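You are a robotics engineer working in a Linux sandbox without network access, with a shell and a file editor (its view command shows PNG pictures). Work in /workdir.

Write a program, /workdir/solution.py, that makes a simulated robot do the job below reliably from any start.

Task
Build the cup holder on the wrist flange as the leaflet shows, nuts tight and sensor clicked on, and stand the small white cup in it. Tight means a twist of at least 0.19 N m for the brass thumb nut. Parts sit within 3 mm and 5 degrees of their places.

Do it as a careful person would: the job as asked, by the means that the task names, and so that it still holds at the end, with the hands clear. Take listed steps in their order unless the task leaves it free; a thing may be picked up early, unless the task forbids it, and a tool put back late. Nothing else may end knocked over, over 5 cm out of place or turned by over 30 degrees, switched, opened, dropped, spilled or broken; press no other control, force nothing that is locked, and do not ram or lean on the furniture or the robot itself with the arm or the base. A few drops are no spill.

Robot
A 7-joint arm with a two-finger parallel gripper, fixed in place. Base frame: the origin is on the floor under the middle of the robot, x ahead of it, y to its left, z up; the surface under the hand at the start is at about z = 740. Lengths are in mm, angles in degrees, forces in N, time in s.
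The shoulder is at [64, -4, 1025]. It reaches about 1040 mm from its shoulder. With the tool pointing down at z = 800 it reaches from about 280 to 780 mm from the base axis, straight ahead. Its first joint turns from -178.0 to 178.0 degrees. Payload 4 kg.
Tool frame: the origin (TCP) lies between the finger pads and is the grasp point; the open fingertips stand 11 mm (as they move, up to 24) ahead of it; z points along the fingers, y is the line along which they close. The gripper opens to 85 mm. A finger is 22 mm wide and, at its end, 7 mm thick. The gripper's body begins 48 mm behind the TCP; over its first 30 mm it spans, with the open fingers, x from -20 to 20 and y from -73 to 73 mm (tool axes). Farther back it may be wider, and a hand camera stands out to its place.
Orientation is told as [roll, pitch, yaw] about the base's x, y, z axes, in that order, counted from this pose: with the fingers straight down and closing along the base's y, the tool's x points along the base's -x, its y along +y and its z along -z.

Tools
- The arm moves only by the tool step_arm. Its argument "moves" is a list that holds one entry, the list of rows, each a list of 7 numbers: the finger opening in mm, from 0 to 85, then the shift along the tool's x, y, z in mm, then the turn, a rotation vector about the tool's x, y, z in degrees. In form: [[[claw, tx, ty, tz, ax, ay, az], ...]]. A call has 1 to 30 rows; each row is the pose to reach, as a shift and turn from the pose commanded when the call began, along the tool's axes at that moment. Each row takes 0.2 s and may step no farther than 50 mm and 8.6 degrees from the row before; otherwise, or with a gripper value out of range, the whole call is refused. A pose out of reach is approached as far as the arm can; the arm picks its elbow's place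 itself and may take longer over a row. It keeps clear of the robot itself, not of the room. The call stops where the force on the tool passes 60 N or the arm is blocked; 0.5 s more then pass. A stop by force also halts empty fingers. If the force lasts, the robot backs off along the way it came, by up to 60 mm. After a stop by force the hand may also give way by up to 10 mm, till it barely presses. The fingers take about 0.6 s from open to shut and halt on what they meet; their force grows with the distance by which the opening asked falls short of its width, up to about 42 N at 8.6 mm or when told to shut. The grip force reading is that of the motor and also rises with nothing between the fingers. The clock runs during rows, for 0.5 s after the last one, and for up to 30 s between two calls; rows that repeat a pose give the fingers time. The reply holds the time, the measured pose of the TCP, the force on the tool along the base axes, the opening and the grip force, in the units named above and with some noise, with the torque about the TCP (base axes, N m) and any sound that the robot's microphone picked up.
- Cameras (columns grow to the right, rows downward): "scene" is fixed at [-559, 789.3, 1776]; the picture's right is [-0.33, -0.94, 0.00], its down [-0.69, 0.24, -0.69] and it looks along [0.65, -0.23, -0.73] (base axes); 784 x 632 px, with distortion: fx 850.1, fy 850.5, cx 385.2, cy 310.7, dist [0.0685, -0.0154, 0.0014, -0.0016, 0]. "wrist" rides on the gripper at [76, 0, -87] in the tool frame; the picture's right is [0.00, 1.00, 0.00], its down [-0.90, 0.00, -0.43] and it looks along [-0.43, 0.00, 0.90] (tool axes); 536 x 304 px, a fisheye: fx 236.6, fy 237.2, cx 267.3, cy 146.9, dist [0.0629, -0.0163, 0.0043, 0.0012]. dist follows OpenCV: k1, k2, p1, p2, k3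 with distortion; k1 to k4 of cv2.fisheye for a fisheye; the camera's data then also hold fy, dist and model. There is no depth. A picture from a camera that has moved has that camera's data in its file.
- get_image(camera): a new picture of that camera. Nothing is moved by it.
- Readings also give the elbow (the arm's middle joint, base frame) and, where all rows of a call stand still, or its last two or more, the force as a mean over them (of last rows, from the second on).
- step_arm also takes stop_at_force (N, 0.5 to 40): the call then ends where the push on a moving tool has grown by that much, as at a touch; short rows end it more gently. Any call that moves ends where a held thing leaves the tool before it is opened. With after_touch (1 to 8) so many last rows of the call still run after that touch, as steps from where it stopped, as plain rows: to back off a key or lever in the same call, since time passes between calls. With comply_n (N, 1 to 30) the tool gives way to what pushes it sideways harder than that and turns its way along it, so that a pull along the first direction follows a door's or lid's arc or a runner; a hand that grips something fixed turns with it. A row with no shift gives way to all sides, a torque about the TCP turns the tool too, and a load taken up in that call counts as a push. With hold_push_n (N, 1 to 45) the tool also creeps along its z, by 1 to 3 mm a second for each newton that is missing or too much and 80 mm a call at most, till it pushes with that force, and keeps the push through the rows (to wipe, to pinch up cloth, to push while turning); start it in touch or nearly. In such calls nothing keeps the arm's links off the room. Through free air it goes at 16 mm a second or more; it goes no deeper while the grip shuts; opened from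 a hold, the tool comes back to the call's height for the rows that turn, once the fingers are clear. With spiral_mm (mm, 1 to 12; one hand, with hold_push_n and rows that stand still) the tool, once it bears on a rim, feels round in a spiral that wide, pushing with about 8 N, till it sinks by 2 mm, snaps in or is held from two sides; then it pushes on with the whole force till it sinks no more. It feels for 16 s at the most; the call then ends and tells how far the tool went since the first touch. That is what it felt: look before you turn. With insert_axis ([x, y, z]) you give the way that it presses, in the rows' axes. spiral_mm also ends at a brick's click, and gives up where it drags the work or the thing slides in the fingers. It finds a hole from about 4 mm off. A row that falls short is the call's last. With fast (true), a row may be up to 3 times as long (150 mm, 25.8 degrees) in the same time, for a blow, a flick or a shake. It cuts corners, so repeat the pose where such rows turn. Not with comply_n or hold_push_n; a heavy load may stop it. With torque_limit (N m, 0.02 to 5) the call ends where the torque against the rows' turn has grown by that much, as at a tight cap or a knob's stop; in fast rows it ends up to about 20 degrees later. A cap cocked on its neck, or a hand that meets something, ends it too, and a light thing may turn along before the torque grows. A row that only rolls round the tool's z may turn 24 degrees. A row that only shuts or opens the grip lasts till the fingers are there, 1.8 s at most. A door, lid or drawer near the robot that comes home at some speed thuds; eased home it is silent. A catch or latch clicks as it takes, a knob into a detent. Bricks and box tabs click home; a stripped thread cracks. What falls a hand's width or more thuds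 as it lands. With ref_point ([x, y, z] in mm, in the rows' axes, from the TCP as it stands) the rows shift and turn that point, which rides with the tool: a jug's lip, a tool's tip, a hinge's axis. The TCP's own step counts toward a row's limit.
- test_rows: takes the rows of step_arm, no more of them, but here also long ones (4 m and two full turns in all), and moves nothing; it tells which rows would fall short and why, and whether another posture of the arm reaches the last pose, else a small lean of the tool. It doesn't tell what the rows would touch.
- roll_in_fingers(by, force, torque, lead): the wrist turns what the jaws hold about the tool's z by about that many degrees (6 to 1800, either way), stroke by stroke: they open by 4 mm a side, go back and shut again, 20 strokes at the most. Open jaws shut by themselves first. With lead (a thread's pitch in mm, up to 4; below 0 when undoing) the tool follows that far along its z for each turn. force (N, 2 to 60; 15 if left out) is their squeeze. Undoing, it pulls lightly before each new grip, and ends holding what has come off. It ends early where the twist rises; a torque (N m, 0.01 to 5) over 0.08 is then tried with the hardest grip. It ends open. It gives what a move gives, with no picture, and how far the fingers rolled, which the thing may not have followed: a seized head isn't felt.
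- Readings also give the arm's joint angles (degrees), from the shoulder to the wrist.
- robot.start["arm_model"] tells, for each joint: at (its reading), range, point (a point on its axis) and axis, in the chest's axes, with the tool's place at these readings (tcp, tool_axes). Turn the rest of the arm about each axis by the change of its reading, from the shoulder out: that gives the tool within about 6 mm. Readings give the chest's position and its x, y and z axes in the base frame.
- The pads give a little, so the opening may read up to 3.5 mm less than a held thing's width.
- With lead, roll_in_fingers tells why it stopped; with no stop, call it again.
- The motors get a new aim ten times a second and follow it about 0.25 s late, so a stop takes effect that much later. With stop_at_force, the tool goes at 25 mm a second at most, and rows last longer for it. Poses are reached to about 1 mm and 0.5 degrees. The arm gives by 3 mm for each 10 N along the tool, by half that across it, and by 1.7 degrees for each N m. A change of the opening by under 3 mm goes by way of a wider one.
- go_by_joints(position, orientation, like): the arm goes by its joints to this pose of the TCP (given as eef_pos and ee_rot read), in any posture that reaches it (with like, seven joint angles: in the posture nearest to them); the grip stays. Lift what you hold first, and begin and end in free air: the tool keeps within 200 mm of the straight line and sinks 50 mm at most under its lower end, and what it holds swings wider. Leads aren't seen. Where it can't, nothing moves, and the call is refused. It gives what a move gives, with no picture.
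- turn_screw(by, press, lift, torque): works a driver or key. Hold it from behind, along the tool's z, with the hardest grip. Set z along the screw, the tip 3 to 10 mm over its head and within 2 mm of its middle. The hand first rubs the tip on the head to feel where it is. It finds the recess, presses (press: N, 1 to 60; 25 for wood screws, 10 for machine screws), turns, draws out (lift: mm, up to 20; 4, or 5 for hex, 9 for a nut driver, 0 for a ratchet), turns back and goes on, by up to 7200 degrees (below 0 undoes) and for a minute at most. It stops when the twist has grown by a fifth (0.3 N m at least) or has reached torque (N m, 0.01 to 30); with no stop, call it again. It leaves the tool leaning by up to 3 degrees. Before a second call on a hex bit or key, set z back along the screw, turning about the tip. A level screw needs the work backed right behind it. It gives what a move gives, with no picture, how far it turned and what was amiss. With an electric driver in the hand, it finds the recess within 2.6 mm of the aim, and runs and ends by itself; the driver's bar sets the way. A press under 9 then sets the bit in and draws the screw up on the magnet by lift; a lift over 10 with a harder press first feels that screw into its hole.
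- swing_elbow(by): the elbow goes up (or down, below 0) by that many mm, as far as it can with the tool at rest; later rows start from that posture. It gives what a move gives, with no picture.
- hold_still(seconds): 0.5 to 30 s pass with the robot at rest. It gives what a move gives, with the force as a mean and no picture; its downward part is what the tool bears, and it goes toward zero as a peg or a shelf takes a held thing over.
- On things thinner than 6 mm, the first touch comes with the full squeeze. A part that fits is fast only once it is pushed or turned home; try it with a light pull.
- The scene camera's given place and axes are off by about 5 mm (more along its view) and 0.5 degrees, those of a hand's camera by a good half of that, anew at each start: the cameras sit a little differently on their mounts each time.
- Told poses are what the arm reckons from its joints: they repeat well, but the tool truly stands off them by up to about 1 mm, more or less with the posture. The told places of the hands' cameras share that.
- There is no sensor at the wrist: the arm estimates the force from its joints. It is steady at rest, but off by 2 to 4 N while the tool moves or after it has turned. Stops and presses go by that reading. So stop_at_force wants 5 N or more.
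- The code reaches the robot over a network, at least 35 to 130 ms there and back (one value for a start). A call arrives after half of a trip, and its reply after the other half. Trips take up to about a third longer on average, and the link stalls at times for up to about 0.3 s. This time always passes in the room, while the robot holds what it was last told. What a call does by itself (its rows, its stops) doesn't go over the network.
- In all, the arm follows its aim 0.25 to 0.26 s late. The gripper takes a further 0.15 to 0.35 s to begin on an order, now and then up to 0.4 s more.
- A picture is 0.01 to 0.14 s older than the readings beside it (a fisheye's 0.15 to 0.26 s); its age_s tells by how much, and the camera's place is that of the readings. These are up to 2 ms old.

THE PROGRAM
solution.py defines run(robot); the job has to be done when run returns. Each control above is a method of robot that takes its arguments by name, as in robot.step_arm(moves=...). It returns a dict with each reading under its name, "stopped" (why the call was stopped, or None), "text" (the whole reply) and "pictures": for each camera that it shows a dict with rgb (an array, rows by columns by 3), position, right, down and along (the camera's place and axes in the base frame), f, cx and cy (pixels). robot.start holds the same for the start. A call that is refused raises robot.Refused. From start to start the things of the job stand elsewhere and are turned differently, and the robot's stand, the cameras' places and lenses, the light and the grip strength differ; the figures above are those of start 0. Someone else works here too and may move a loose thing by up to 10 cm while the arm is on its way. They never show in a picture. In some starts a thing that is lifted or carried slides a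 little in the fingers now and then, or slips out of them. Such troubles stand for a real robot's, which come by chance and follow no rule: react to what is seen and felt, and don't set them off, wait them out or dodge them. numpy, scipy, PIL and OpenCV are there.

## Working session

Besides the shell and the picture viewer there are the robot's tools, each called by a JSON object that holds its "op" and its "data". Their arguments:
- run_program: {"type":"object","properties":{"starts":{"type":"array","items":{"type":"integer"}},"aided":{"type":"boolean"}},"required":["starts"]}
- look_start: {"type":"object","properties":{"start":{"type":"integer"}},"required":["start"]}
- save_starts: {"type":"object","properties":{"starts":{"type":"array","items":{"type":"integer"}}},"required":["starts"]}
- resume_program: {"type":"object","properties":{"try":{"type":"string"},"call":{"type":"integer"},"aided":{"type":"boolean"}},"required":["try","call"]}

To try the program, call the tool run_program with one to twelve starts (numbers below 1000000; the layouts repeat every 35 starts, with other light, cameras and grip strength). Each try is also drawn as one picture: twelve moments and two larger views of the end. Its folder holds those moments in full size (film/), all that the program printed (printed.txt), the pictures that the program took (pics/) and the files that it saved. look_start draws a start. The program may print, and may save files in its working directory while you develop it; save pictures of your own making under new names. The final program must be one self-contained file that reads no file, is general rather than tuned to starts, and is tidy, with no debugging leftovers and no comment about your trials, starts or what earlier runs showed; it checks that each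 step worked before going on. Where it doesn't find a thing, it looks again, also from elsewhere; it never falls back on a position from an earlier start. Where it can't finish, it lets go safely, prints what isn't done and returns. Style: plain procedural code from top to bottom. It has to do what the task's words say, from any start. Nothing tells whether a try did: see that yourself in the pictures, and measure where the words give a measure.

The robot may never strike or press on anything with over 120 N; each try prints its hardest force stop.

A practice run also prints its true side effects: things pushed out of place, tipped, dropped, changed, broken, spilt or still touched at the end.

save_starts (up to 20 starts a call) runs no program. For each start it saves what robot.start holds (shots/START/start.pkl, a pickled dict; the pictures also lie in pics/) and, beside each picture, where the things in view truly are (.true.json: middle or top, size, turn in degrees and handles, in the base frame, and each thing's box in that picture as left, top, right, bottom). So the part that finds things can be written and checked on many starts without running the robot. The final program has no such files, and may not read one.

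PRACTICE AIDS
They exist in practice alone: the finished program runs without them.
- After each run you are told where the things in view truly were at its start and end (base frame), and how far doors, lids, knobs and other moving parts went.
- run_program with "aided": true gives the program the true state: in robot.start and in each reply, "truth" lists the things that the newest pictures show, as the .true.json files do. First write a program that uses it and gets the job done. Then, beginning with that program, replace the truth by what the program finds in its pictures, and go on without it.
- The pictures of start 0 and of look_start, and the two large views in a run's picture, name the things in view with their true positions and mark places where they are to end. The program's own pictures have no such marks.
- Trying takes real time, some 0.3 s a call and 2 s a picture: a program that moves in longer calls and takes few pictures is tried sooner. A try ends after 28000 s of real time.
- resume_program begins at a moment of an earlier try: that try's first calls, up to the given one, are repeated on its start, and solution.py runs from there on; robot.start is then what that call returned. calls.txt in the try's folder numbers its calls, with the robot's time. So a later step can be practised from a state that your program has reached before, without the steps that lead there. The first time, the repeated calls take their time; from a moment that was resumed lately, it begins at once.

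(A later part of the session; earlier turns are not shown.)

View /workdir/v/cock.png

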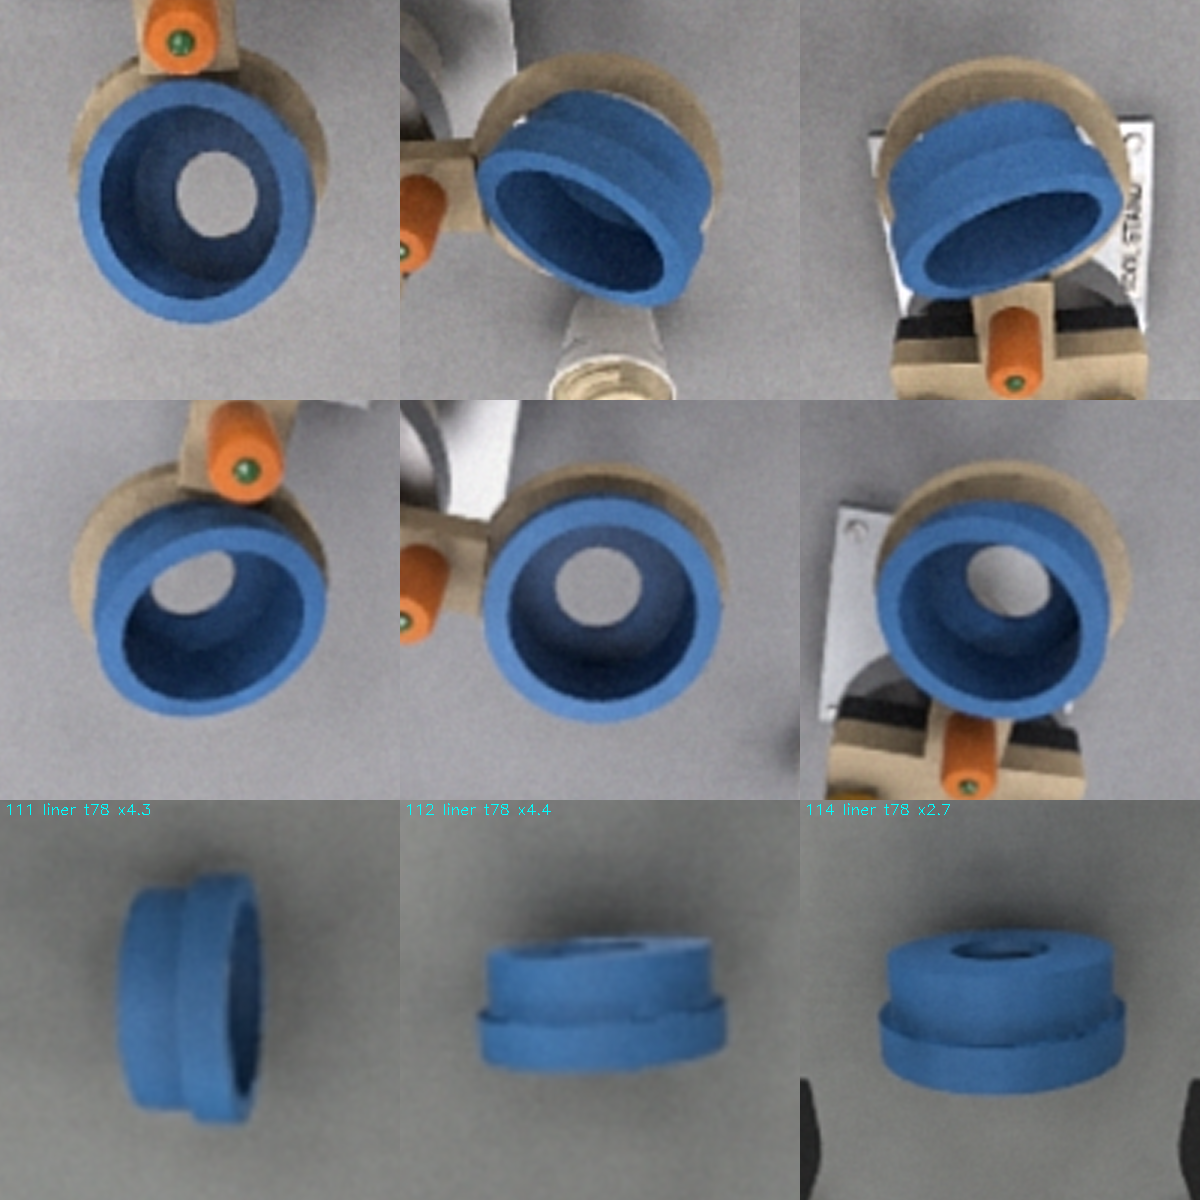

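```bash
cd /workdir && cat > t47.py <<'E'
import glob,re,collections,numpy as np
R=collections.defaultdict(list)
for f in glob.glob('runs/021*/out.txt')+glob.glob('runs/020_start2/out.txt'):
    prev=None; pw=None; rot=None
    for l in open(f):
        m=re.match(r'#     (\S+) ([\d.]+) \[(.*?)\] \[(.*?)\]',l)
        if not m: continue
        p=np.array(eval(m[3])); r=np.array(eval(m[4])); who=m[1]
        if prev is not None and np.hypot(*(p-prev)[:2])<4 and abs(r[1])<2 and abs((r-rot+180)%360-180).max()<2 and 'liner' not in l:
            R[(pw.split('>',1)[1] if 0 else '',who,'stop' if 'stopped' in l else '')].append(np.r_[p-prev,(r-rot+180)%360-180])
        prev,pw,rot=p,who,r
for k,v in sorted(R.items()):
    a=np.array(v)
    if len(a)>8: print(k[1].ljust(32),k[2].ljust(5),len(a),'dz %.0f'%np.abs(a[:,2]).mean(),'sd xy',a[:,:2].std(0).round(2),'mean',a[:,:2].mean(0).round(2),'sd rot',a[:,3:].std(0).round(2))
E
python t47.py; grep -h -B3 -A6 "liner miss" runs/021_start100/out.txt runs/021_start7/out.txt | grep -v "truth\|picture" | cut -c1-150 | head -70
```

```text
clear_the_way>pick_up>look             10 dz 0 sd xy [0.11 0.13] mean [-0.06  0.02] sd rot [0.03 0.05 0.07]
close_in>feel>follow                   121 dz 32 sd xy [0.55 0.51] mean [-0.16 -0.21] sd rot [0.16 0.08 0.17]
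close_in>move>follow                   126 dz 109 sd xy [1.  0.9] mean [0.09 0.2 ] sd rot [0.18 0.17 0.29]
examine>views_round>look               444 dz 0 sd xy [0.12 0.1 ] mean [ 0.02 -0.02] sd rot [0.04 0.04 0.08]
examine>views_round>travel             10 dz 0 sd xy [0.44 0.27] mean [-0.18 -0.19] sd rot [0.06 0.05 0.08]
insert>feel>follow                     38 dz 26 sd xy [0.39 0.37] mean [-0.04  0.07] sd rot [0.12 0.15 0.18]
insert>feel>follow               stop  43 dz 23 sd xy [0.48 0.38] mean [-0.08  0.02] sd rot [0.09 0.12 0.12]
insert>gauge>look                      77 dz 0 sd xy [0.19 0.25] mean [-0.06 -0.06] sd rot [0.06 0.06 0.1 ]
insert>move>follow                     77 dz 34 sd xy [0.45 0.51] mean [-0.    0.02] sd rot [0.12 0.11 0.16]
install>check_seat>look                79 dz 0 sd xy [0.17 0.23] mean [0.02 0.02] sd rot [0.06 0.04 0.03]
install>pick_up>look                   124 dz 0 sd xy [0.18 0.15] mean [0.04 0.03] sd rot [0.04 0.06 0.08]
install>pick_up>travel                 11 dz 0 sd xy [0.14 0.29] mean [0.07 0.12] sd rot [0.07 0.04 0.12]
install>tighten>grip                   86 dz 0 sd xy [0.32 0.3 ] mean [-0.03  0.02] sd rot [0.11 0.14 0.28]
install>tighten>roll_on                34 dz 1 sd xy [0.41 0.43] mean [-0.34 -0.11] sd rot [0.43 0.32 0.5 ]
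pick_up>close_in>grip                  121 dz 0 sd xy [0.23 0.21] mean [-0.03  0.02] sd rot [0.15 0.1  0.19]
pick_up>close_in>look                  155 dz 0 sd xy [0.21 0.21] mean [-0.04 -0.08] sd rot [0.05 0.06 0.03]
pick_up>move>follow                    96 dz 155 sd xy [0.44 0.35] mean [-0.07 -0.16] sd rot [0.07 0.08 0.04]
put_down>feel>follow             stop  18 dz 19 sd xy [0.58 0.48] mean [-0.07 -0.08] sd rot [0.07 0.12 0.04]
put_down>let_go>grip                   24 dz 0 sd xy [0.24 0.19] mean [0.05 0.05] sd rot [0.02 0.04 0.2 ]
put_down>move>follow                   36 dz 68 sd xy [0.3  0.47] mean [0.07 0.14] sd rot [0.06 0.09 0.12]
rise>move>follow                       183 dz 60 sd xy [0.49 0.47] mean [-0.16 -0.11] sd rot [0.1  0.12 0.06]
run>install>grip                       58 dz 0 sd xy [0.27 0.24] mean [-0.02 -0.04] sd rot [0.05 0.06 0.09]
seek>views_round>look                  69 dz 0 sd xy [0.12 0.1 ] mean [ 0.04 -0.05] sd rot [0.04 0.02 0.08]
survey>views_round>look                44 dz 0 sd xy [0.14 0.13] mean [ 0.11 -0.07] sd rot [0.04 0.05 0.07]
tighten>feel>follow                    43 dz 17 sd xy [0.42 0.46] mean [-0.08 -0.1 ] sd rot [0.12 0.14 0.13]
tighten>move>follow                    43 dz 28 sd xy [0.49 0.49] mean [-0.14  0.01] sd rot [0.16 0.12 0.13]
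views_round>travel>follow              36 dz 25 sd xy [0.43 0.33] mean [-0.18 -0.01] sd rot [0.09 0.03 0.15]
# in hand [-0.4  -0.07 -0.63 -0.   -0.    0.  ] 0.94
# liner miss [  0.2    0.09 -19.44] 0.88
#     insert>move>follow 729.0 [482.6, 366.1, 886.7] [-0.1, 0.2, -45.3] F [-2.1, 5.4, 1.0] Tz -0.17 w 58.4 30.1 j [-29, 22, 66, 78]   HELD liner [ -1.
#     insert>feel>follow 730.9 [483.7, 366.5, 875.6] [-0.1, 0.2, -45.3] F [2.6, 1.0, 3.4] Tz -0.05 w 58.4 30.1 j [-28, 22, 64, 78] ["stopped in row 6:
# short 14.1
#     is_home>gauge>look 732.0 [483.7, 366.6, 875.6] [-0.1, 0.2, -45.3] F [2.7, 0.9, 3.2] Tz -0.03 w 58.4 30.7 j [-28, 22, 64, 78]   HELD liner [ -0.7
--
# in hand [-0.47 -0.23 -0.13 -0.    0.    0.  ] 0.94
# liner miss [  0.82   0.41 -19.27] 0.91
#     insert>move>follow 735.1 [483.5, 366.4, 887.5] [0.0, 0.2, -44.8] F [0.4, 0.7, 1.5] Tz -0.06 w 58.4 30.0 j [-29, 22, 66, 79]   HELD liner [ -1.4 
#     insert>feel>follow 738.6 [482.5, 366.0, 861.9] [0.3, 0.1, -44.8] F [-0.1, -0.5, 0.7] Tz 0.14 w 58.4 30.2 j [-28, 23, 62, 78] ["stopped in row 12
# short 0.9
#     run>install>grip 740.1 [482.5, 366.0, 861.9] [0.3, 0.1, -44.8] F [0.2, -0.7, 0.4] Tz 0.13 w 74.8 0.0 j [-28, 23, 62, 78]   
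#     rise>move>follow 741.1 [483.6, 366.1, 916.8] [0.4, 0.1, -44.8] F [2.6, -0.4, -1.0] Tz 0.0 w 74.8 0.1 j [-30, 21, 69, 80]   
#     install>check_seat>look 742.2 [483.4, 366.2, 916.2] [0.3, 0.1, -44.8] F [2.1, 0.0, -0.7] Tz -0.02 w 74.8 0.0 j [-30, 21, 69, 80]   
--
# in hand [ 0.45  0.41  1.17 -0.   -0.    0.  ] 0.9
# liner miss [ -0.72  -1.18 -20.53] 0.94
#     insert>move>follow 2943.3 [482.1, 366.2, 886.7] [-0.1, 0.2, -44.9] F [0.3, -0.5, -0.4] Tz 0.1 w 59.6 20.6 j [-31, 24, 66, 78]   HELD liner [  1.
#     insert>feel>follow 2945.3 [481.9, 366.4, 874.9] [-0.1, 0.1, -44.9] F [-1.3, 1.2, 2.5] Tz -0.16 w 59.2 20.3 j [-31, 24, 64, 77] ["stopped in row 
# short 15.0
#     is_home>gauge>look 2946.5 [481.7, 366.5, 875.0] [-0.1, 0.2, -44.9] F [-0.9, 1.3, 1.4] Tz -0.1 w 59.2 20.4 j [-31, 24, 64, 77]   HELD liner [  1.
--
# in hand [-0.03  0.49  1.44 -0.   -0.    0.  ] 0.94
# liner miss [  0.13   0.08 -21.28] 0.92
#     insert>move>follow 2949.8 [481.5, 365.9, 886.9] [-0.1, 0.2, -44.9] F [-1.2, 1.7, -1.8] Tz -0.04 w 59.2 20.0 j [-31, 24, 66, 78]   HELD liner [  
#     insert>feel>follow 2951.9 [482.1, 366.3, 874.8] [-0.1, 0.1, -44.9] F [-1.0, 0.3, 3.4] Tz -0.27 w 59.2 20.5 j [-31, 24, 64, 77] ["stopped in row 
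# short 15.1
#     is_home>gauge>look 2953.1 [482.1, 366.3, 874.8] [-0.1, 0.1, -44.9] F [-1.2, 0.4, 3.5] Tz -0.27 w 59.2 21.0 j [-31, 24, 64, 77]   HELD liner [  1
--
# in hand [-0.2   0.7   1.45 -0.   -0.    0.  ] 0.96
# liner miss [  1.52   0.35 -21.21] 0.92
#     insert>move>follow 2956.4 [482.3, 366.2, 886.9] [0.3, 0.5, -44.9] F [0.9, -1.6, 0.3] Tz -0.21 w 59.2 19.7 j [-31, 23, 66, 78]   HELD liner [  0.
#     insert>feel>follow 2958.7 [482.6, 365.9, 874.4] [0.3, 0.4, -44.9] F [-2.1, 0.5, 1.9] Tz 0.07 w 59.2 20.0 j [-31, 24, 64, 77] ["stopped in row 8:
# short 14.7
#     is_home>gauge>look 2959.8 [482.6, 366.0, 874.4] [0.3, 0.4, -44.9] F [-2.1, 0.4, 1.0] Tz 0.09 w 59.2 20.1 j [-31, 24, 64, 77]   HELD liner [  1.9
--
# in hand [ 0.01  0.43  1.14  0.   -0.    0.  ] 0.91
# liner miss [ -0.2   -1.32 -20.87] 0.91
#     insert>move>follow 2995.5 [481.0, 366.8, 886.7] [0.3, 0.0, -45.0] F [1.1, -0.9, 1.5] Tz 0.05 w 58.8 20.6 j [-31, 24, 66, 77]   HELD liner [  2.7
#     insert>feel>follow 2997.9 [480.3, 366.8, 872.3] [0.0, 0.5, -45.0] F [-1.1, 1.1, 0.3] Tz 0.18 w 58.8 19.6 j [-31, 24, 64, 77] ["stopped in row 9:
# short 12.4
#     is_home>gauge>look 2999.0 [480.8, 366.6, 872.8] [-0.1, 0.5, -45.0] F [-2.9, 0.8, -1.3] Tz 0.2 w 58.8 20.5 j [-31, 24, 64, 77]   HELD liner [  2.
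--
# in hand [ 0.71  0.13 -3.56  0.   -0.    0.  ] 0.54
# liner miss [ -1.12   0.7  -15.89] 0.91
#     insert>move>follow 3002.4 [480.6, 367.3, 887.5] [0.2, 0.1, -45.0] F [0.8, -0.5, -1.7] Tz 0.2 w 58.8 19.2 j [-31, 24, 66, 77]   HELD liner [  2.7
#     insert>feel>follow 3004.5 [480.9, 366.8, 873.9] [0.1, 0.0, -45.0] F [-2.6, 0.6, 2.4] Tz 0.02 w 58.8 19.9 j [-31, 24, 64, 77] ["stopped in row 7:
# short 9.3
#     is_home>gauge>look 3005.6 [480.9, 367.0, 874.0] [0.2, 0.0, -45.0] F [-1.8, 0.0, 1.6] Tz 0.01 w 58.8 20.2 j [-31, 24, 64, 77]   HELD liner [  2.9
--
# in hand [ 0.44  0.41 -3.55 -0.   -0.    0.  ] 0.54
# liner miss [  0.13  -0.06 -16.06] 0.96
#     insert>move>follow 3009.0 [480.8, 367.6, 886.8] [0.0, 0.4, -44.5] F [-1.4, 1.3, 2.7] Tz -0.03 w 58.8 20.0 j [-31, 24, 66, 78]   HELD liner [  2.
#     insert>feel>follow 3011.4 [480.5, 367.3, 873.2] [0.3, 0.2, -44.6] F [0.1, -0.8, -0.6] Tz -0.04 w 58.8 19.5 j [-31, 24, 64, 77] ["stopped in row 
# short 8.7
#     is_home>gauge>look 3012.5 [480.5, 367.4, 873.5] [0.4, 0.2, -44.6] F [0.4, -0.2, 0.0] Tz -0.03 w 58.8 20.5 j [-31, 24, 64, 77]   HELD liner [  2.
```

```bash
cd /workdir && ls && wc -l src/*.py && cat build.sh ed.py && cat src/a_model.py
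```

```text
__pycache__
body.py
build.sh
devlib.py
e1.py
e2.py
e3.py
ed.py
efit.py
geo.py
layouts.pkl
mont.py
par0.pkl
pics
runs
shots
solution.py
src
src_v1
src_v2
src_v3
start0
summ.py
t1.py
t10.py
t11.py
t12.out
t12.py
t13.py
t14.py
t15.py
t16.py
t17.py
t18.py
t2.py
t20.py
t21.py
t22.py
t23.py
t24.py
t25.py
t26.py
t27.py
t28.py
t3.py
t30.py
t31.py
t4.py
t40.py
t41.py
t42.py
t43.py
t44.py
t45.py
t46.py
t47.py
t5.py
t6.py
t7.py
t8.py
t9.py
v
vis.py
  297 src/a_model.py
  174 src/b_vision.py
  209 src/c_motion.py
  646 src/d_work.py
   24 src/x_drop.py
   48 src/z_dev.py
 1398 total
#!/bin/bash
cd /workdir/src
if [ "$1" = final ]; then cat a_model.py b_vision.py c_motion.py d_work.py | grep -v '#DEV$' > ../solution.py; else cat a_model.py b_vision.py c_motion.py d_work.py z_dev.py > ../solution.py; fi
cd ..; python -m py_compile solution.py; wc -l solution.py
def sub(path, old, new, count=1):
    s=open(path).read()
    assert old in s, (path, old)
    open(path,'w').write(s.replace(old,new,count))
def span(path, start, end, new):
    s=open(path).read()
    i=s.index(start); j=s.index(end,i) if end else len(s)
    open(path,'w').write(s[:i]+new+s[j:])
A,B,C,D,Z=['src/%s.py'%n for n in ('a_model','b_vision','c_motion','d_work','z_dev')]
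"""Builds the cup holder on the tool stand's flange and stands the cup in it.

Lengths are in mm, angles in degrees. A pose is (x, y, z, roll, pitch, yaw) in the base frame. A thing's
origin is the middle of its underside; the hand's is the TCP, with all angles 0 when it points down.
"""
import itertools
import re

import cv2
import numpy as np
from scipy.optimize import least_squares
from scipy.spatial import cKDTree
from scipy.spatial.transform import Rotation

TABLE = 740.0
TIGHT = 0.19
DOWN = np.diag([-1.0, 1.0, -1.0])
UP = np.array([0.0, 0.0, 1.0])

state = {}
places = {}
mounted = []
doubtful = set()


# ---------------------------------------------------------------- geometry

def axes(pose):
    (ca, cb, cc), (sa, sb, sc) = heading(pose[3:]).tolist()
    return np.array([[cb * cc, sa * sb * cc - ca * sc, ca * sb * cc + sa * sc],
                     [cb * sc, sa * sb * sc + ca * cc, ca * sb * sc - sa * cc],
                     [-sb, sa * cb, ca * cb]])


def pose_of(point, matrix):
    angles = np.arctan2([matrix[2, 1], -matrix[2, 0], matrix[1, 0]],
                        [matrix[2, 2], np.hypot(matrix[0, 0], matrix[1, 0]), matrix[0, 0]])
    return np.concatenate([point, np.degrees(angles)])


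def put(pose, points):
    return np.asarray(points) @ axes(pose).T + pose[:3]


def compose(pose, local):
    return pose_of(put(pose, local[:3]), axes(pose) @ axes(local))


def inverse(pose):
    return pose_of(-axes(pose).T @ pose[:3], axes(pose).T)


def upright(x, y, z, yaw=0.0):
    return np.array([x, y, z, 0, 0, yaw], float)


def raised(pose, height):
    return pose + upright(0, 0, height)


def heading(angle):
    return np.array([np.cos(np.radians(angle)), np.sin(np.radians(angle))])


def bearing(vector):
    return np.degrees(np.arctan2(vector[1], vector[0]))


def wrap(angle):
    return (angle + 180) % 360 - 180


def apart(a, b):
    return np.hypot(a[0] - b[0], a[1] - b[1])


def ring(radius, z, x=0.0, y=0.0, n=24):
    return np.c_[(radius * heading(np.arange(n) * 360 / n)).T + [x, y], np.full(n, z)]


def line(start, end, n):
    return np.linspace(start, end, 2 * n + 1)[1::2]


def frame(half_x, half_y, z, n=8):
    corners = [(half_x, -half_y, z), (half_x, half_y, z), (-half_x, half_y, z), (-half_x, -half_y, z)]
    return np.vstack([line(corners[i - 1], corners[i], n) for i in range(4)])


def slab(x0, x1, y0, y1, z, gap=6):
    xs, ys = (np.linspace(a, b, int((b - a) / gap) + 2) for a, b in ((x0, x1), (y0, y1)))
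    return np.array(list(itertools.product(xs, ys, [z])))


def disc(radius, z, x=0.0):
    return np.vstack([ring(r, z, x, n=int(r * 1.5) + 6) for r in np.arange(radius, 0, -7)])


def lathe(profile):
    """Points on the skin of a round thing."""
    corners = np.array([(1, profile[0][1])] + profile + [(1, profile[-1][1])], float)
    steps = np.vstack([np.linspace(a, b, int(apart(a, b) / 7) + 2)[1:] for a, b in zip(corners, corners[1:])])
    return np.vstack([ring(radius, z, n=4 * int(radius / 3 + 1)) for radius, z in steps])


def on_board(points):
    """Points of the leaflet's leaning board, given across it and up it."""
    points = np.asarray(points, float)
    return points[:, :1] * [1, 0, 0] + points[:, 1:2] * [0, 0.454, 0.891]


# ---------------------------------------------------------------- models of the things
# An edge sample is: point, tangent, a face's normal, and the range of that normal's cosine to the
# line of sight in which the edge shows.

def edge(points, tangents, normals=UP, shows=(0.05, 2)):
    return np.hstack([points] + [np.broadcast_to(a, (len(points), len(np.atleast_2d(a)[0])))
                                 for a in (tangents, normals, shows)])


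def rim(radius, z, x=0.0, y=0.0, n=32):
    return edge(ring(radius, z, x, y, n), np.cross(UP, ring(1, 0, n=n)))


def foot(radius, z, x=0.0, n=32):
    return edge(ring(radius, z, x, n=n), np.cross(UP, ring(1, 0, n=n)), ring(1, 0, n=n), (0.15, 2))


def flanks(radius, heights):
    return np.vstack([edge(ring(radius, z, n=72), UP, ring(1, 0, n=72), (-0.045, 0.045)) for z in heights])


def round_edges(profile):
    """The edges of a round thing, for a view from any side."""
    samples = []
    for a, b in zip(profile, profile[1:]):
        for radius, z in (a, b):
            n = int(radius) + 10
            normals = ring(b[1] - a[1], a[0] - b[0], n=n) / apart(a, b)
            samples.append(edge(ring(radius, z, n=n), np.cross(UP, ring(1, 0, n=n)), normals, (0.15, 2)))
        if b[1] > a[1] + 3:
            samples += [flanks(radius, [z]) for radius, z in line(a, b, int(apart(a, b) / 3))]
    return np.vstack(samples)


def ledge(start, end, top, bottom=None, n=8):
    """A straight upper edge, with the thing to its left, and the edge at its foot."""
    along = np.r_[np.subtract(end, start), 0] / apart(start, end)
    samples = edge(line((*start, top), (*end, top), n), along)
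    if bottom is None:
        return samples
    return np.vstack([samples, edge(line((*start, bottom), (*end, bottom), n), along, np.cross(along, UP), (0.15, 2))])


def ledges(half_x, half_y, top, bottom=None, n=10, corner=4):
    x, y, u, v = half_x, half_y, half_x - corner, half_y - corner
    sides = [((x, -v), (x, v)), ((u, y), (-u, y)), ((-x, v), (-x, -v)), ((-u, -y), (u, -y))]
    return np.vstack([ledge(a, b, top, bottom, n) for a, b in sides])


ARM_EDGES = np.vstack([
    ledges(28, 42, 12, 0), rim(6.5, 12, n=16), rim(3.4, 12, y=30, n=12), rim(3.4, 12, y=-30, n=12),
    rim(35, 8, 92, n=40), rim(27.25, 8, 92, n=40), foot(35, 0, 92)])
ARM_EDGES = ARM_EDGES[(abs(ARM_EDGES[:, 0] - 44) > 17) | (abs(ARM_EDGES[:, 1]) > 14)]

EDGES = {
    'stand': np.vstack([rim(45, 80, n=64), rim(6.25, 80), ledges(60, 60, 7.5, n=14)]),
    'pin': np.vstack([rim(4.8, 40, n=20), foot(5.6, 0.5, n=20), flanks(5.9, (5, 11, 17, 23, 29, 35))]),
    'spacer': np.vstack([ledges(42, 28, 12, 0), rim(6.6, 12, n=16), rim(3.5, 12, 30, n=12), rim(3.5, 12, -30, n=12)]),
    'arm': ARM_EDGES,
    'nut': np.vstack([rim(12.25, 14.6), rim(3, 14.6, n=16), foot(12.25, 4.6)]),
    'sensor': np.vstack([rim(7, 22, n=20), foot(8, 0, n=20), flanks(8, (4, 8, 12, 16))]),
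    'liner': np.vstack([rim(29.8, 24, n=40), rim(23.5, 24, n=40)]),
    'cup': np.vstack([rim(28.5, 54.5, n=40), rim(26.25, 54.7, n=48)]),
}

# How a thing looks: (cue, weight, points at which the cue is read).
LOOKS = {
    'stand': [('edge', 0.7, ring(45, 80, n=32)), ('edge', 0.7, frame(60, 60, 7)), ('edge', 0.3, ring(6, 80, n=8)),
              ('edge', 0.2, line((-28, -51, 7), (28, -51, 7), 8)), ('edge', -0.8, ring(18, 80, n=12)),
              ('edge', -0.8, frame(72, 72, 7))],
    'leaflet': [('light', 1, on_board(line((-200, 9), (200, 9), 16))),
                ('light', -1, line((-200, -12, 8), (200, -12, 8), 16)),
                ('light', 1, on_board(list(itertools.product((-203, 203), (9, 60, 120))))),
                ('light', -1, on_board(list(itertools.product((-220, 220), (9, 60, 120))))),
                ('edge', 1, on_board(line((-200, 60), (200, 60), 24))),
                ('edge', -1, line((-200, -20, 8), (200, -20, 8), 16))],
    'block': [('edge', 1, frame(25, 25, 16, 5)), ('edge', 0.3, ring(6, 16, n=8)),
              ('edge', -0.7, ring(16, 16, n=12)), ('edge', -0.7, frame(36, 36, 16, 5))],
    'arm': [('cream', 0.5, frame(21, 36, 10, 5)), ('cream', 0.5, ring(31, 10, 92, n=16)),
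            ('cream', -0.3, ring(19, 10, 92, n=10)), ('cream', -0.3, ring(43, 10, 92, n=16)[np.r_[0:7, 10:16]]),
            ('cream', -0.4, frame(36, 50, 10, 4))],
    'spacer': [('dark', 1, frame(36, 22, 12, 6)), ('dark', -1.5, frame(52, 38, 12, 6)),
               ('edge', 0.5, frame(42, 28, 12, 6)), ('edge', -0.5, frame(52, 38, 12, 6))],
    'cup': [('cream', 0.6, ring(17, 60, n=12)), ('cream', 0.4, ring(7, 72, n=6)), ('cream', -1, ring(36, 54, n=16)),
            ('edge', 0.6, ring(27, 54)), ('edge', -0.6, ring(38, 54))],
    'liner': [('blue', 1, ring(27, 24)), ('blue', -1, ring(39, 24))],
    'nut': [('gleam', 1.2, ring(8, 14, n=12)), ('gleam', -0.4, ring(18, 8, n=16)), ('brass', -1, ring(18, 8, n=16)),
            ('brass', -0.2, ring(1, 14, n=1))],
    'sensor': [('orange', 0.5, ring(4, 8, n=6)), ('orange', 0.5, ring(5, 18, n=6)), ('orange', -1, ring(16, 8, n=12))],
    'pin': [('brass', 1, np.vstack([ring(2, z, n=4) for z in (8, 18, 34)])), ('brass', -1.6, ring(12, 18, n=16))],
}
YAWS = {'spacer': range(0, 180, 5), 'arm': range(0, 360, 4), 'block': range(0, 90, 6)}

# The round parts: the outline as (radius, height), the rolls at which they can rest, upright first, and
# the cue that shows them when they lie.
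PROFILES = {'pin': [(4.8, 0), (6, 1.2), (6, 38.8), (4.8, 40)],
            'nut': [(3, 0), (6, 0), (6, 4.6), (12.25, 4.6), (12.25, 14.6), (3, 14.6)],
            'sensor': [(3, 0), (8, 0), (8, 21.5), (3, 21.5)],
            'liner': [(10, 0), (26, 0), (26.6, 14), (29.8, 14), (29.8, 24), (23.5, 24)],
            'cup': [(19.5, 0), (27, 53), (28.5, 53), (28.5, 54.5), (24, 55), (17, 68), (2, 81)]}
ROLLS = {'pin': (0, 90), 'nut': (0, 90, 180), 'sensor': (0, 90, 180), 'liner': (0, 78, 180), 'cup': (0, 81)}
COLOURS = {'pin': 'gleam', 'nut': 'gleam', 'sensor': 'orange', 'liner': 'blue', 'cup': 'pale'}
FALLEN_EDGES = {kind: round_edges([corner for corner in PROFILES[kind] if corner[1] < 55]) for kind in PROFILES}

# The surfaces that the hand has to keep clear of.
SOLIDS = {
    'stand': np.vstack([slab(-60, 60, -60, 60, 8), ring(72, 11, n=8)[1::2], ring(28, 40), ring(45, 68, n=48),
                        disc(45, 80)]
                       + [ring(3, z, y=y, n=4) for y in (-30, 30) for z in (98, 117)]),
    'leaflet': on_board(slab(-215, 215, 0, 300, 0, 16)),
    'block': slab(-25, 25, -25, 25, 16),
    'arm': np.vstack([slab(-28, 28, -42, 42, 12), slab(28, 60, -12, 12, 12), ring(35, 8, 92, n=40),
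                      ring(28, 8, 92, n=32), ring(35, 0, 92, n=40), ring(2, 20, 44.5, n=4)]),
    'spacer': np.vstack([slab(-42, 42, -28, 28, 12), frame(42, 28, 0)]),
    **{kind: lathe(profile) for kind, profile in PROFILES.items()},
}


def kind_of(name):
    return name.split()[-1]


def solid(name):
    return put(places[name], SOLIDS[kind_of(name)])


def floor_of(kind, pose):
    return put(pose, SOLIDS[kind])[:, 2].min()


def resting(kind, point, roll, yaw):
    """The pose of a thing that rests at that roll, on a level through the point."""
    pose = np.array([*point[:3], roll, 0, yaw], float)
    return raised(pose, point[2] - floor_of(kind, pose))


def roll_of(name, pose=None):
    roll = (places[name] if pose is None else pose)[3]
    return min(ROLLS.get(kind_of(name), [0]), key=lambda rest: abs(wrap(roll - rest)))


def middle(kind, pose):
    return put(pose, PROFILES[kind][-1][1] / 2 * UP)


def turned(kind, pose, roll, yaw):
    """The pose of a round thing that rests in the same place at another roll and yaw."""
    other = resting(kind, floor_of(kind, pose) * UP, roll, yaw)
    return other + upright(*(middle(kind, pose) - middle(kind, other))[:2], 0)


def lying_look(kind):
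    """How a round part looks from above when it lies: its own colour within its outline, and none round it."""
    radii, heights = np.transpose(PROFILES[kind])
    along = line(0, heights[-1], 6)
    widths = np.interp(along, heights, radii)
    gap = 4 + radii.max() / 4
    inner = [(side * width, 0, z) for width, z in zip(widths, along) for side in (-0.6, 0.6)]
    outer = [(side * (width + gap), 0, z) for width, z in zip(widths, along) for side in (-1, 1)]
    outer += [(side * radii.max(), 0, z) for z in (-gap, heights[-1] + gap) for side in (-0.5, 0, 0.5)]
    rest = resting(kind, (0, 0, 0), ROLLS[kind][1], 0)
    return [(COLOURS[kind], weight, put(rest, points) * [1, 1, 0] + round(rest[2]) * UP)
            for weight, points in ((1, inner), (-1.2, outer))]


def fingertip(opening):
    """How far the fingertips stand ahead of the TCP."""
    return np.sqrt(56.7 ** 2 - (opening / 2 - 5.4) ** 2) - 32.2


def finger_boxes(opening):
    """The pad, its joint and the links of one finger, as (low corner, high corner) in tool axes."""
    tip, y = fingertip(opening), opening / 2
    outer = max(y + 31, 67)
    return np.array([[(-11, y, tip - 38), (11, y + 8, tip)],
                     [(-14, y, tip - 55), (14, y + 31, tip - 38)],
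                     [(-20, y - 5, tip - 72), (20, (y + 31 + outer) / 2, tip - 53)],
                     [(-20, 0, -104), (20, outer, min(tip - 72, -48))]])


# Half of the gripper's body, its socket, the camera with its bracket and housing, and the wrist.
HAND_BOXES = np.array([[(-38, 0, -220), (38, 38, -103)], [(-54, 0, -122), (0, 18, -84)],
                       [(62, 0, -116), (98, 14, -83)], [(0, 0, -128), (70, 10, -105)],
                       [(0, 0, -165), (77, 50, -142)], [(-55, 0, -370), (55, 55, -220)]], float)
```

```bash
cd /workdir && cat src/b_vision.py
```

```text
# ---------------------------------------------------------------- vision

def camera(view, mount=None):
    """Place and axes of the wrist camera, corrected for the way it sits on its mount."""
    mount = state['mount'] if mount is None else mount
    matrix = view['axes'] @ Rotation.from_rotvec(mount[3:], degrees=True).as_matrix()
    return view['position'] + view['axes'] @ mount[:3], matrix


def project(view, points, mount=None):
    position, matrix = camera(view, mount)
    local = (points - position) @ matrix
    radius = np.hypot(local[..., 0], local[..., 1]) + 1e-9
    angle = np.minimum(np.arctan2(radius, local[..., 2]), 1.5)
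    scale = angle * np.polyval([*view['dist'][::-1], 1], angle ** 2) / radius
    return local[..., :2] * scale[..., None] * [view['f'], view['fy']] + [view['cx'], view['cy']]


def sample(image, pixels):
    pixels = np.atleast_2d(pixels).astype(np.float32)
    return cv2.remap(image, np.atleast_2d(pixels[..., 0]), np.atleast_2d(pixels[..., 1]), cv2.INTER_LINEAR)


def make_view(picture, hand, opening):
    u, _, v = np.linalg.svd(np.array([picture[key] for key in ('right', 'down', 'along')], float).T)
    return dict(picture, axes=u @ v, rgb=picture['rgb'].astype(np.float32), hand=hand, opening=opening)


def ramp(value, zero, one):
    return np.clip((value - zero) / (one - zero), 0, 1)


def cues(view):
    """Maps of colour, lightness and edges, all taken against the table's own colour."""
    if 'cues' not in view:
        image = (cv2.GaussianBlur(view['rgb'], (0, 0), 0.7) + 2) / state['table colour']
        red, green, blue = cv2.split(image.astype(np.float32))
        warmth = (red - blue) / (red + blue)
        hue = (red - green) / np.maximum(red - blue, 0.01)
        light = np.log((red + green + blue) / 3)
        slope = np.hypot(cv2.Sobel(light, -1, 1, 0), cv2.Sobel(light, -1, 0, 1)) / 8
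        brass = ramp(warmth, 0.14, 0.3) * ramp(hue, 0.52, 0.42)
        glare = ramp(view['rgb'][..., :2].min(axis=2), 225, 245) * ramp(light - cv2.blur(light, (31, 31)), 0, 0.08)
        view['cues'] = {
            'brass': brass,
            'gleam': np.maximum(brass, 0.8 * glare),
            'orange': ramp(warmth, 0.12, 0.3) * ramp(hue, 0.42, 0.52),
            'green': ramp((green - red) / (green + red), -0.28, -0.12),
            'pale': np.maximum(ramp(light, 0.1, 0.3), ramp(warmth, 0.04, 0.1)) * ramp(warmth, 0.36, 0.26),
            'blue': ramp(warmth, -0.1, -0.3),
            'dark': ramp(light, -0.08, -0.5) * ramp(abs(warmth), 0.25, 0.1),
            'cream': 0.6 * ramp(warmth, 0.02, 0.11) * ramp(warmth, 0.36, 0.26) + np.clip(2 * light, -0.3, 0.7),
            'light': np.clip(3 * light, -0.6, 1.5),
            'edge': cv2.GaussianBlur(slope ** 2 / (slope ** 2 + 0.02 ** 2), (0, 0), 1.0)}
    return view['cues']


def open_sight(view, screens=()):
    """A map that is 1 where neither the fingers nor one of the named things stand in the picture."""
    rows, columns = np.indices(view['rgb'].shape[:2])
    sight = (np.hypot(columns - view['cx'], rows - view['cy']) < 1.08 * view['f']).astype(np.float32)
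    bodies = []
    for box, side in itertools.product(finger_boxes(view['opening']), (-1, 1)):
        corners = np.array(list(itertools.product(*(box + [[-1], [1]]).T))) * [1, side, 1]
        bodies.append(put(view['hand'], corners @ DOWN))
    for name in screens:
        points = solid(name)
        bodies.append(points[points[:, 2] > TABLE + 30] if name == 'stand' else points)
    for points in bodies:
        cv2.fillConvexPoly(sight, cv2.convexHull(project(view, points).astype(np.int32)), 0)
    return cv2.erode(sight, np.ones((3, 3), np.uint8))


def mosaic(views, sights, cue, origin, size, step, z):
    """A cue's mean over the views on a square grid at height z; nearer views count for more."""
    coarse = (np.arange(size // 4) * 4 + 1.5) * step
    points = np.dstack(np.meshgrid(origin[0] + coarse, origin[1] + coarse) + (np.full((len(coarse),) * 2, z),))
    total, weight = 0, 0.02
    for view, sight in zip(views, sights):
        pixels = cv2.resize(project(view, points).astype(np.float32), (size, size))
        nearness = (350 / np.linalg.norm(points - view['position'], axis=2)) ** 4
        share = sample(sight, pixels) * cv2.resize(nearness.astype(np.float32), (size, size))
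        total, weight = total + share * sample(cues(view)[cue], pixels), weight + share
    return total / weight


def search(looks, views, centre, half, screens=(), taken=np.zeros((0, 3)), yaws=(0,)):
    """The pose round the centre and on its level that has the looks most, and how much so (about 0 to 1).
    It keeps off the taken points."""
    span = max(abs(points[:, :2]).max() for _, _, points in looks)
    step = 2 if span < 45 else 3 if span < 150 else 5
    margin, inner = int(span * 1.42 / step) + 3, int(half / step / 2) * 4 + 4
    size = (inner + 2 * margin + 3) // 4 * 4
    corner = np.array(centre[:2]) - inner // 2 * step
    sights = [open_sight(view, screens) for view in views]
    layers = {(cue, z): mosaic(views, sights, cue, corner - margin * step, size, step, centre[2] + z)
              for cue, z in {(cue, z) for cue, _, points in looks for z in points[:, 2]}}
    barred = np.zeros((inner, inner), np.float32)
    for cell in np.rint((taken[abs(taken[:, 2] - centre[2] - 43) < 40, :2] - corner) / step).astype(int).tolist():
        cv2.circle(barred, cell, round(6 / step), 9, -1)
    best = (-9, None)
    for yaw in yaws:
        score = -barred
        for cue, weight, points in looks:
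            cells = np.rint(put(upright(0, 0, 0, yaw), points)[:, :2] / step).astype(int) + margin
            score = score + weight / len(points) * sum(layers[cue, z][j:j + inner, i:i + inner]
                                                       for (i, j), z in zip(cells, points[:, 2]))
        j, i = np.unravel_index(np.argmax(cv2.GaussianBlur(score, (0, 0), 0.8)), score.shape)
        if score[j, i] > best[0]:
            best = (score[j, i], upright(*(corner + step * np.array([i, j])), centre[2], yaw))
    return best[1], best[0]


def find_edges(view, sight, samples, pose, mount, reach):
    """For the edge samples in sight: their points, the nearest picture edge, its normal and a weight."""
    points, matrix = put(pose, samples[:, :3]), axes(pose)
    ray = camera(view, mount)[0] - points
    ray = ray @ matrix / np.linalg.norm(ray, axis=1, keepdims=True)
    across = np.linalg.norm(np.cross(ray, samples[:, 3:6]), axis=1) + 1e-9
    facing = (samples[:, 6:9] * ray).sum(1) / across
    pixels = project(view, points, mount)
    shown = (across > 0.15) & (facing > samples[:, 9]) & (facing < samples[:, 10]) & (sample(sight, pixels)[0] > 0.9)
    along = project(view, points + 0.1 * samples[:, 3:6] @ matrix.T, mount) - pixels
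    along /= np.linalg.norm(along, axis=1, keepdims=True) + 1e-9
    normal = along[:, ::-1] * [1, -1]
    offsets = np.arange(-reach - 1, reach + 1.01, 0.25)
    profile = sum(sample(view['rgb'], (pixels + k * along)[:, None] + offsets[:, None] * normal[:, None])
                  for k in (-1, 0, 1)) / 3
    slope = np.linalg.norm(profile[:, 6:] - profile[:, :-6], axis=2)
    before, here, after, offsets = slope[:, :-2], slope[:, 1:-1], slope[:, 2:], offsets[4:-4]
    peaks = here * (here >= before) * (here > after)
    pick = np.arange(len(points)), np.argmax(peaks * np.exp(-0.5 * (offsets / reach) ** 2), axis=1)
    bend = before[pick] - 2 * here[pick] + after[pick] - 1e-6
    offset = offsets[pick[1]] + 0.25 * np.clip(0.5 * (before[pick] - after[pick]) / bend, -1, 1)
    found = pixels + offset[:, None] * normal
    return samples[shown, :3], found[shown], normal[shown], ramp(peaks[pick], 6, 36)[shown] ** 0.5


def fit(samples, views, pose, slack, screens=(), reaches=(4, 3, 2, 1.5, 1.5), mount_slack=np.zeros(6)):
    """Moves a model onto the pictures' edges. The slack tells how free each number of its pose is, in
    its own axes. Gives the pose, the camera's mount and the share of the edges in sight that agree."""
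    slack = np.r_[slack, mount_slack].astype(float)
    sights = [open_sight(view, screens) for view in views]

    def unpack(values):
        change = np.zeros(12)
        change[slack > 0] = values
        return compose(pose, change[:6]), state['mount'] + change[6:]

    def misses(values):
        moved, mount = unpack(values)
        return np.concatenate([((project(view, put(moved, points), mount) - pixels) * normal).sum(1) * weight
                               for view, (points, pixels, normal, weight) in zip(views, found)])

    def costs(values):
        scaled = misses(values) / (reach / 4)
        return np.r_[np.sign(scaled) * np.sqrt(np.log1p(scaled ** 2)) * reach / 4, 0.7 * values / slack[slack > 0]]

    values = np.zeros(np.count_nonzero(slack))
    for reach in reaches:
        found = [find_edges(view, sight, samples, *unpack(values), reach) for view, sight in zip(views, sights)]
        values = least_squares(costs, values, max_nfev=8).x
    weights = np.concatenate([f[3] for f in found])
    agree = (weights > 0.3) & (abs(misses(values)) < 0.7 * weights)
    return *unpack(values), agree.sum() / max(len(agree), 12)


def table_colour(views, centre):
    points = put(upright(*centre[:2], TABLE), slab(-200, 200, -200, 200, 0, 8))
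    pixels = [project(view, points) for view in views]
    colours = [sample(view['rgb'], at)[0][sample(open_sight(view), at)[0] > 0.9] for view, at in zip(views, pixels)]
    return np.median(np.vstack(colours), axis=0) + 2
```

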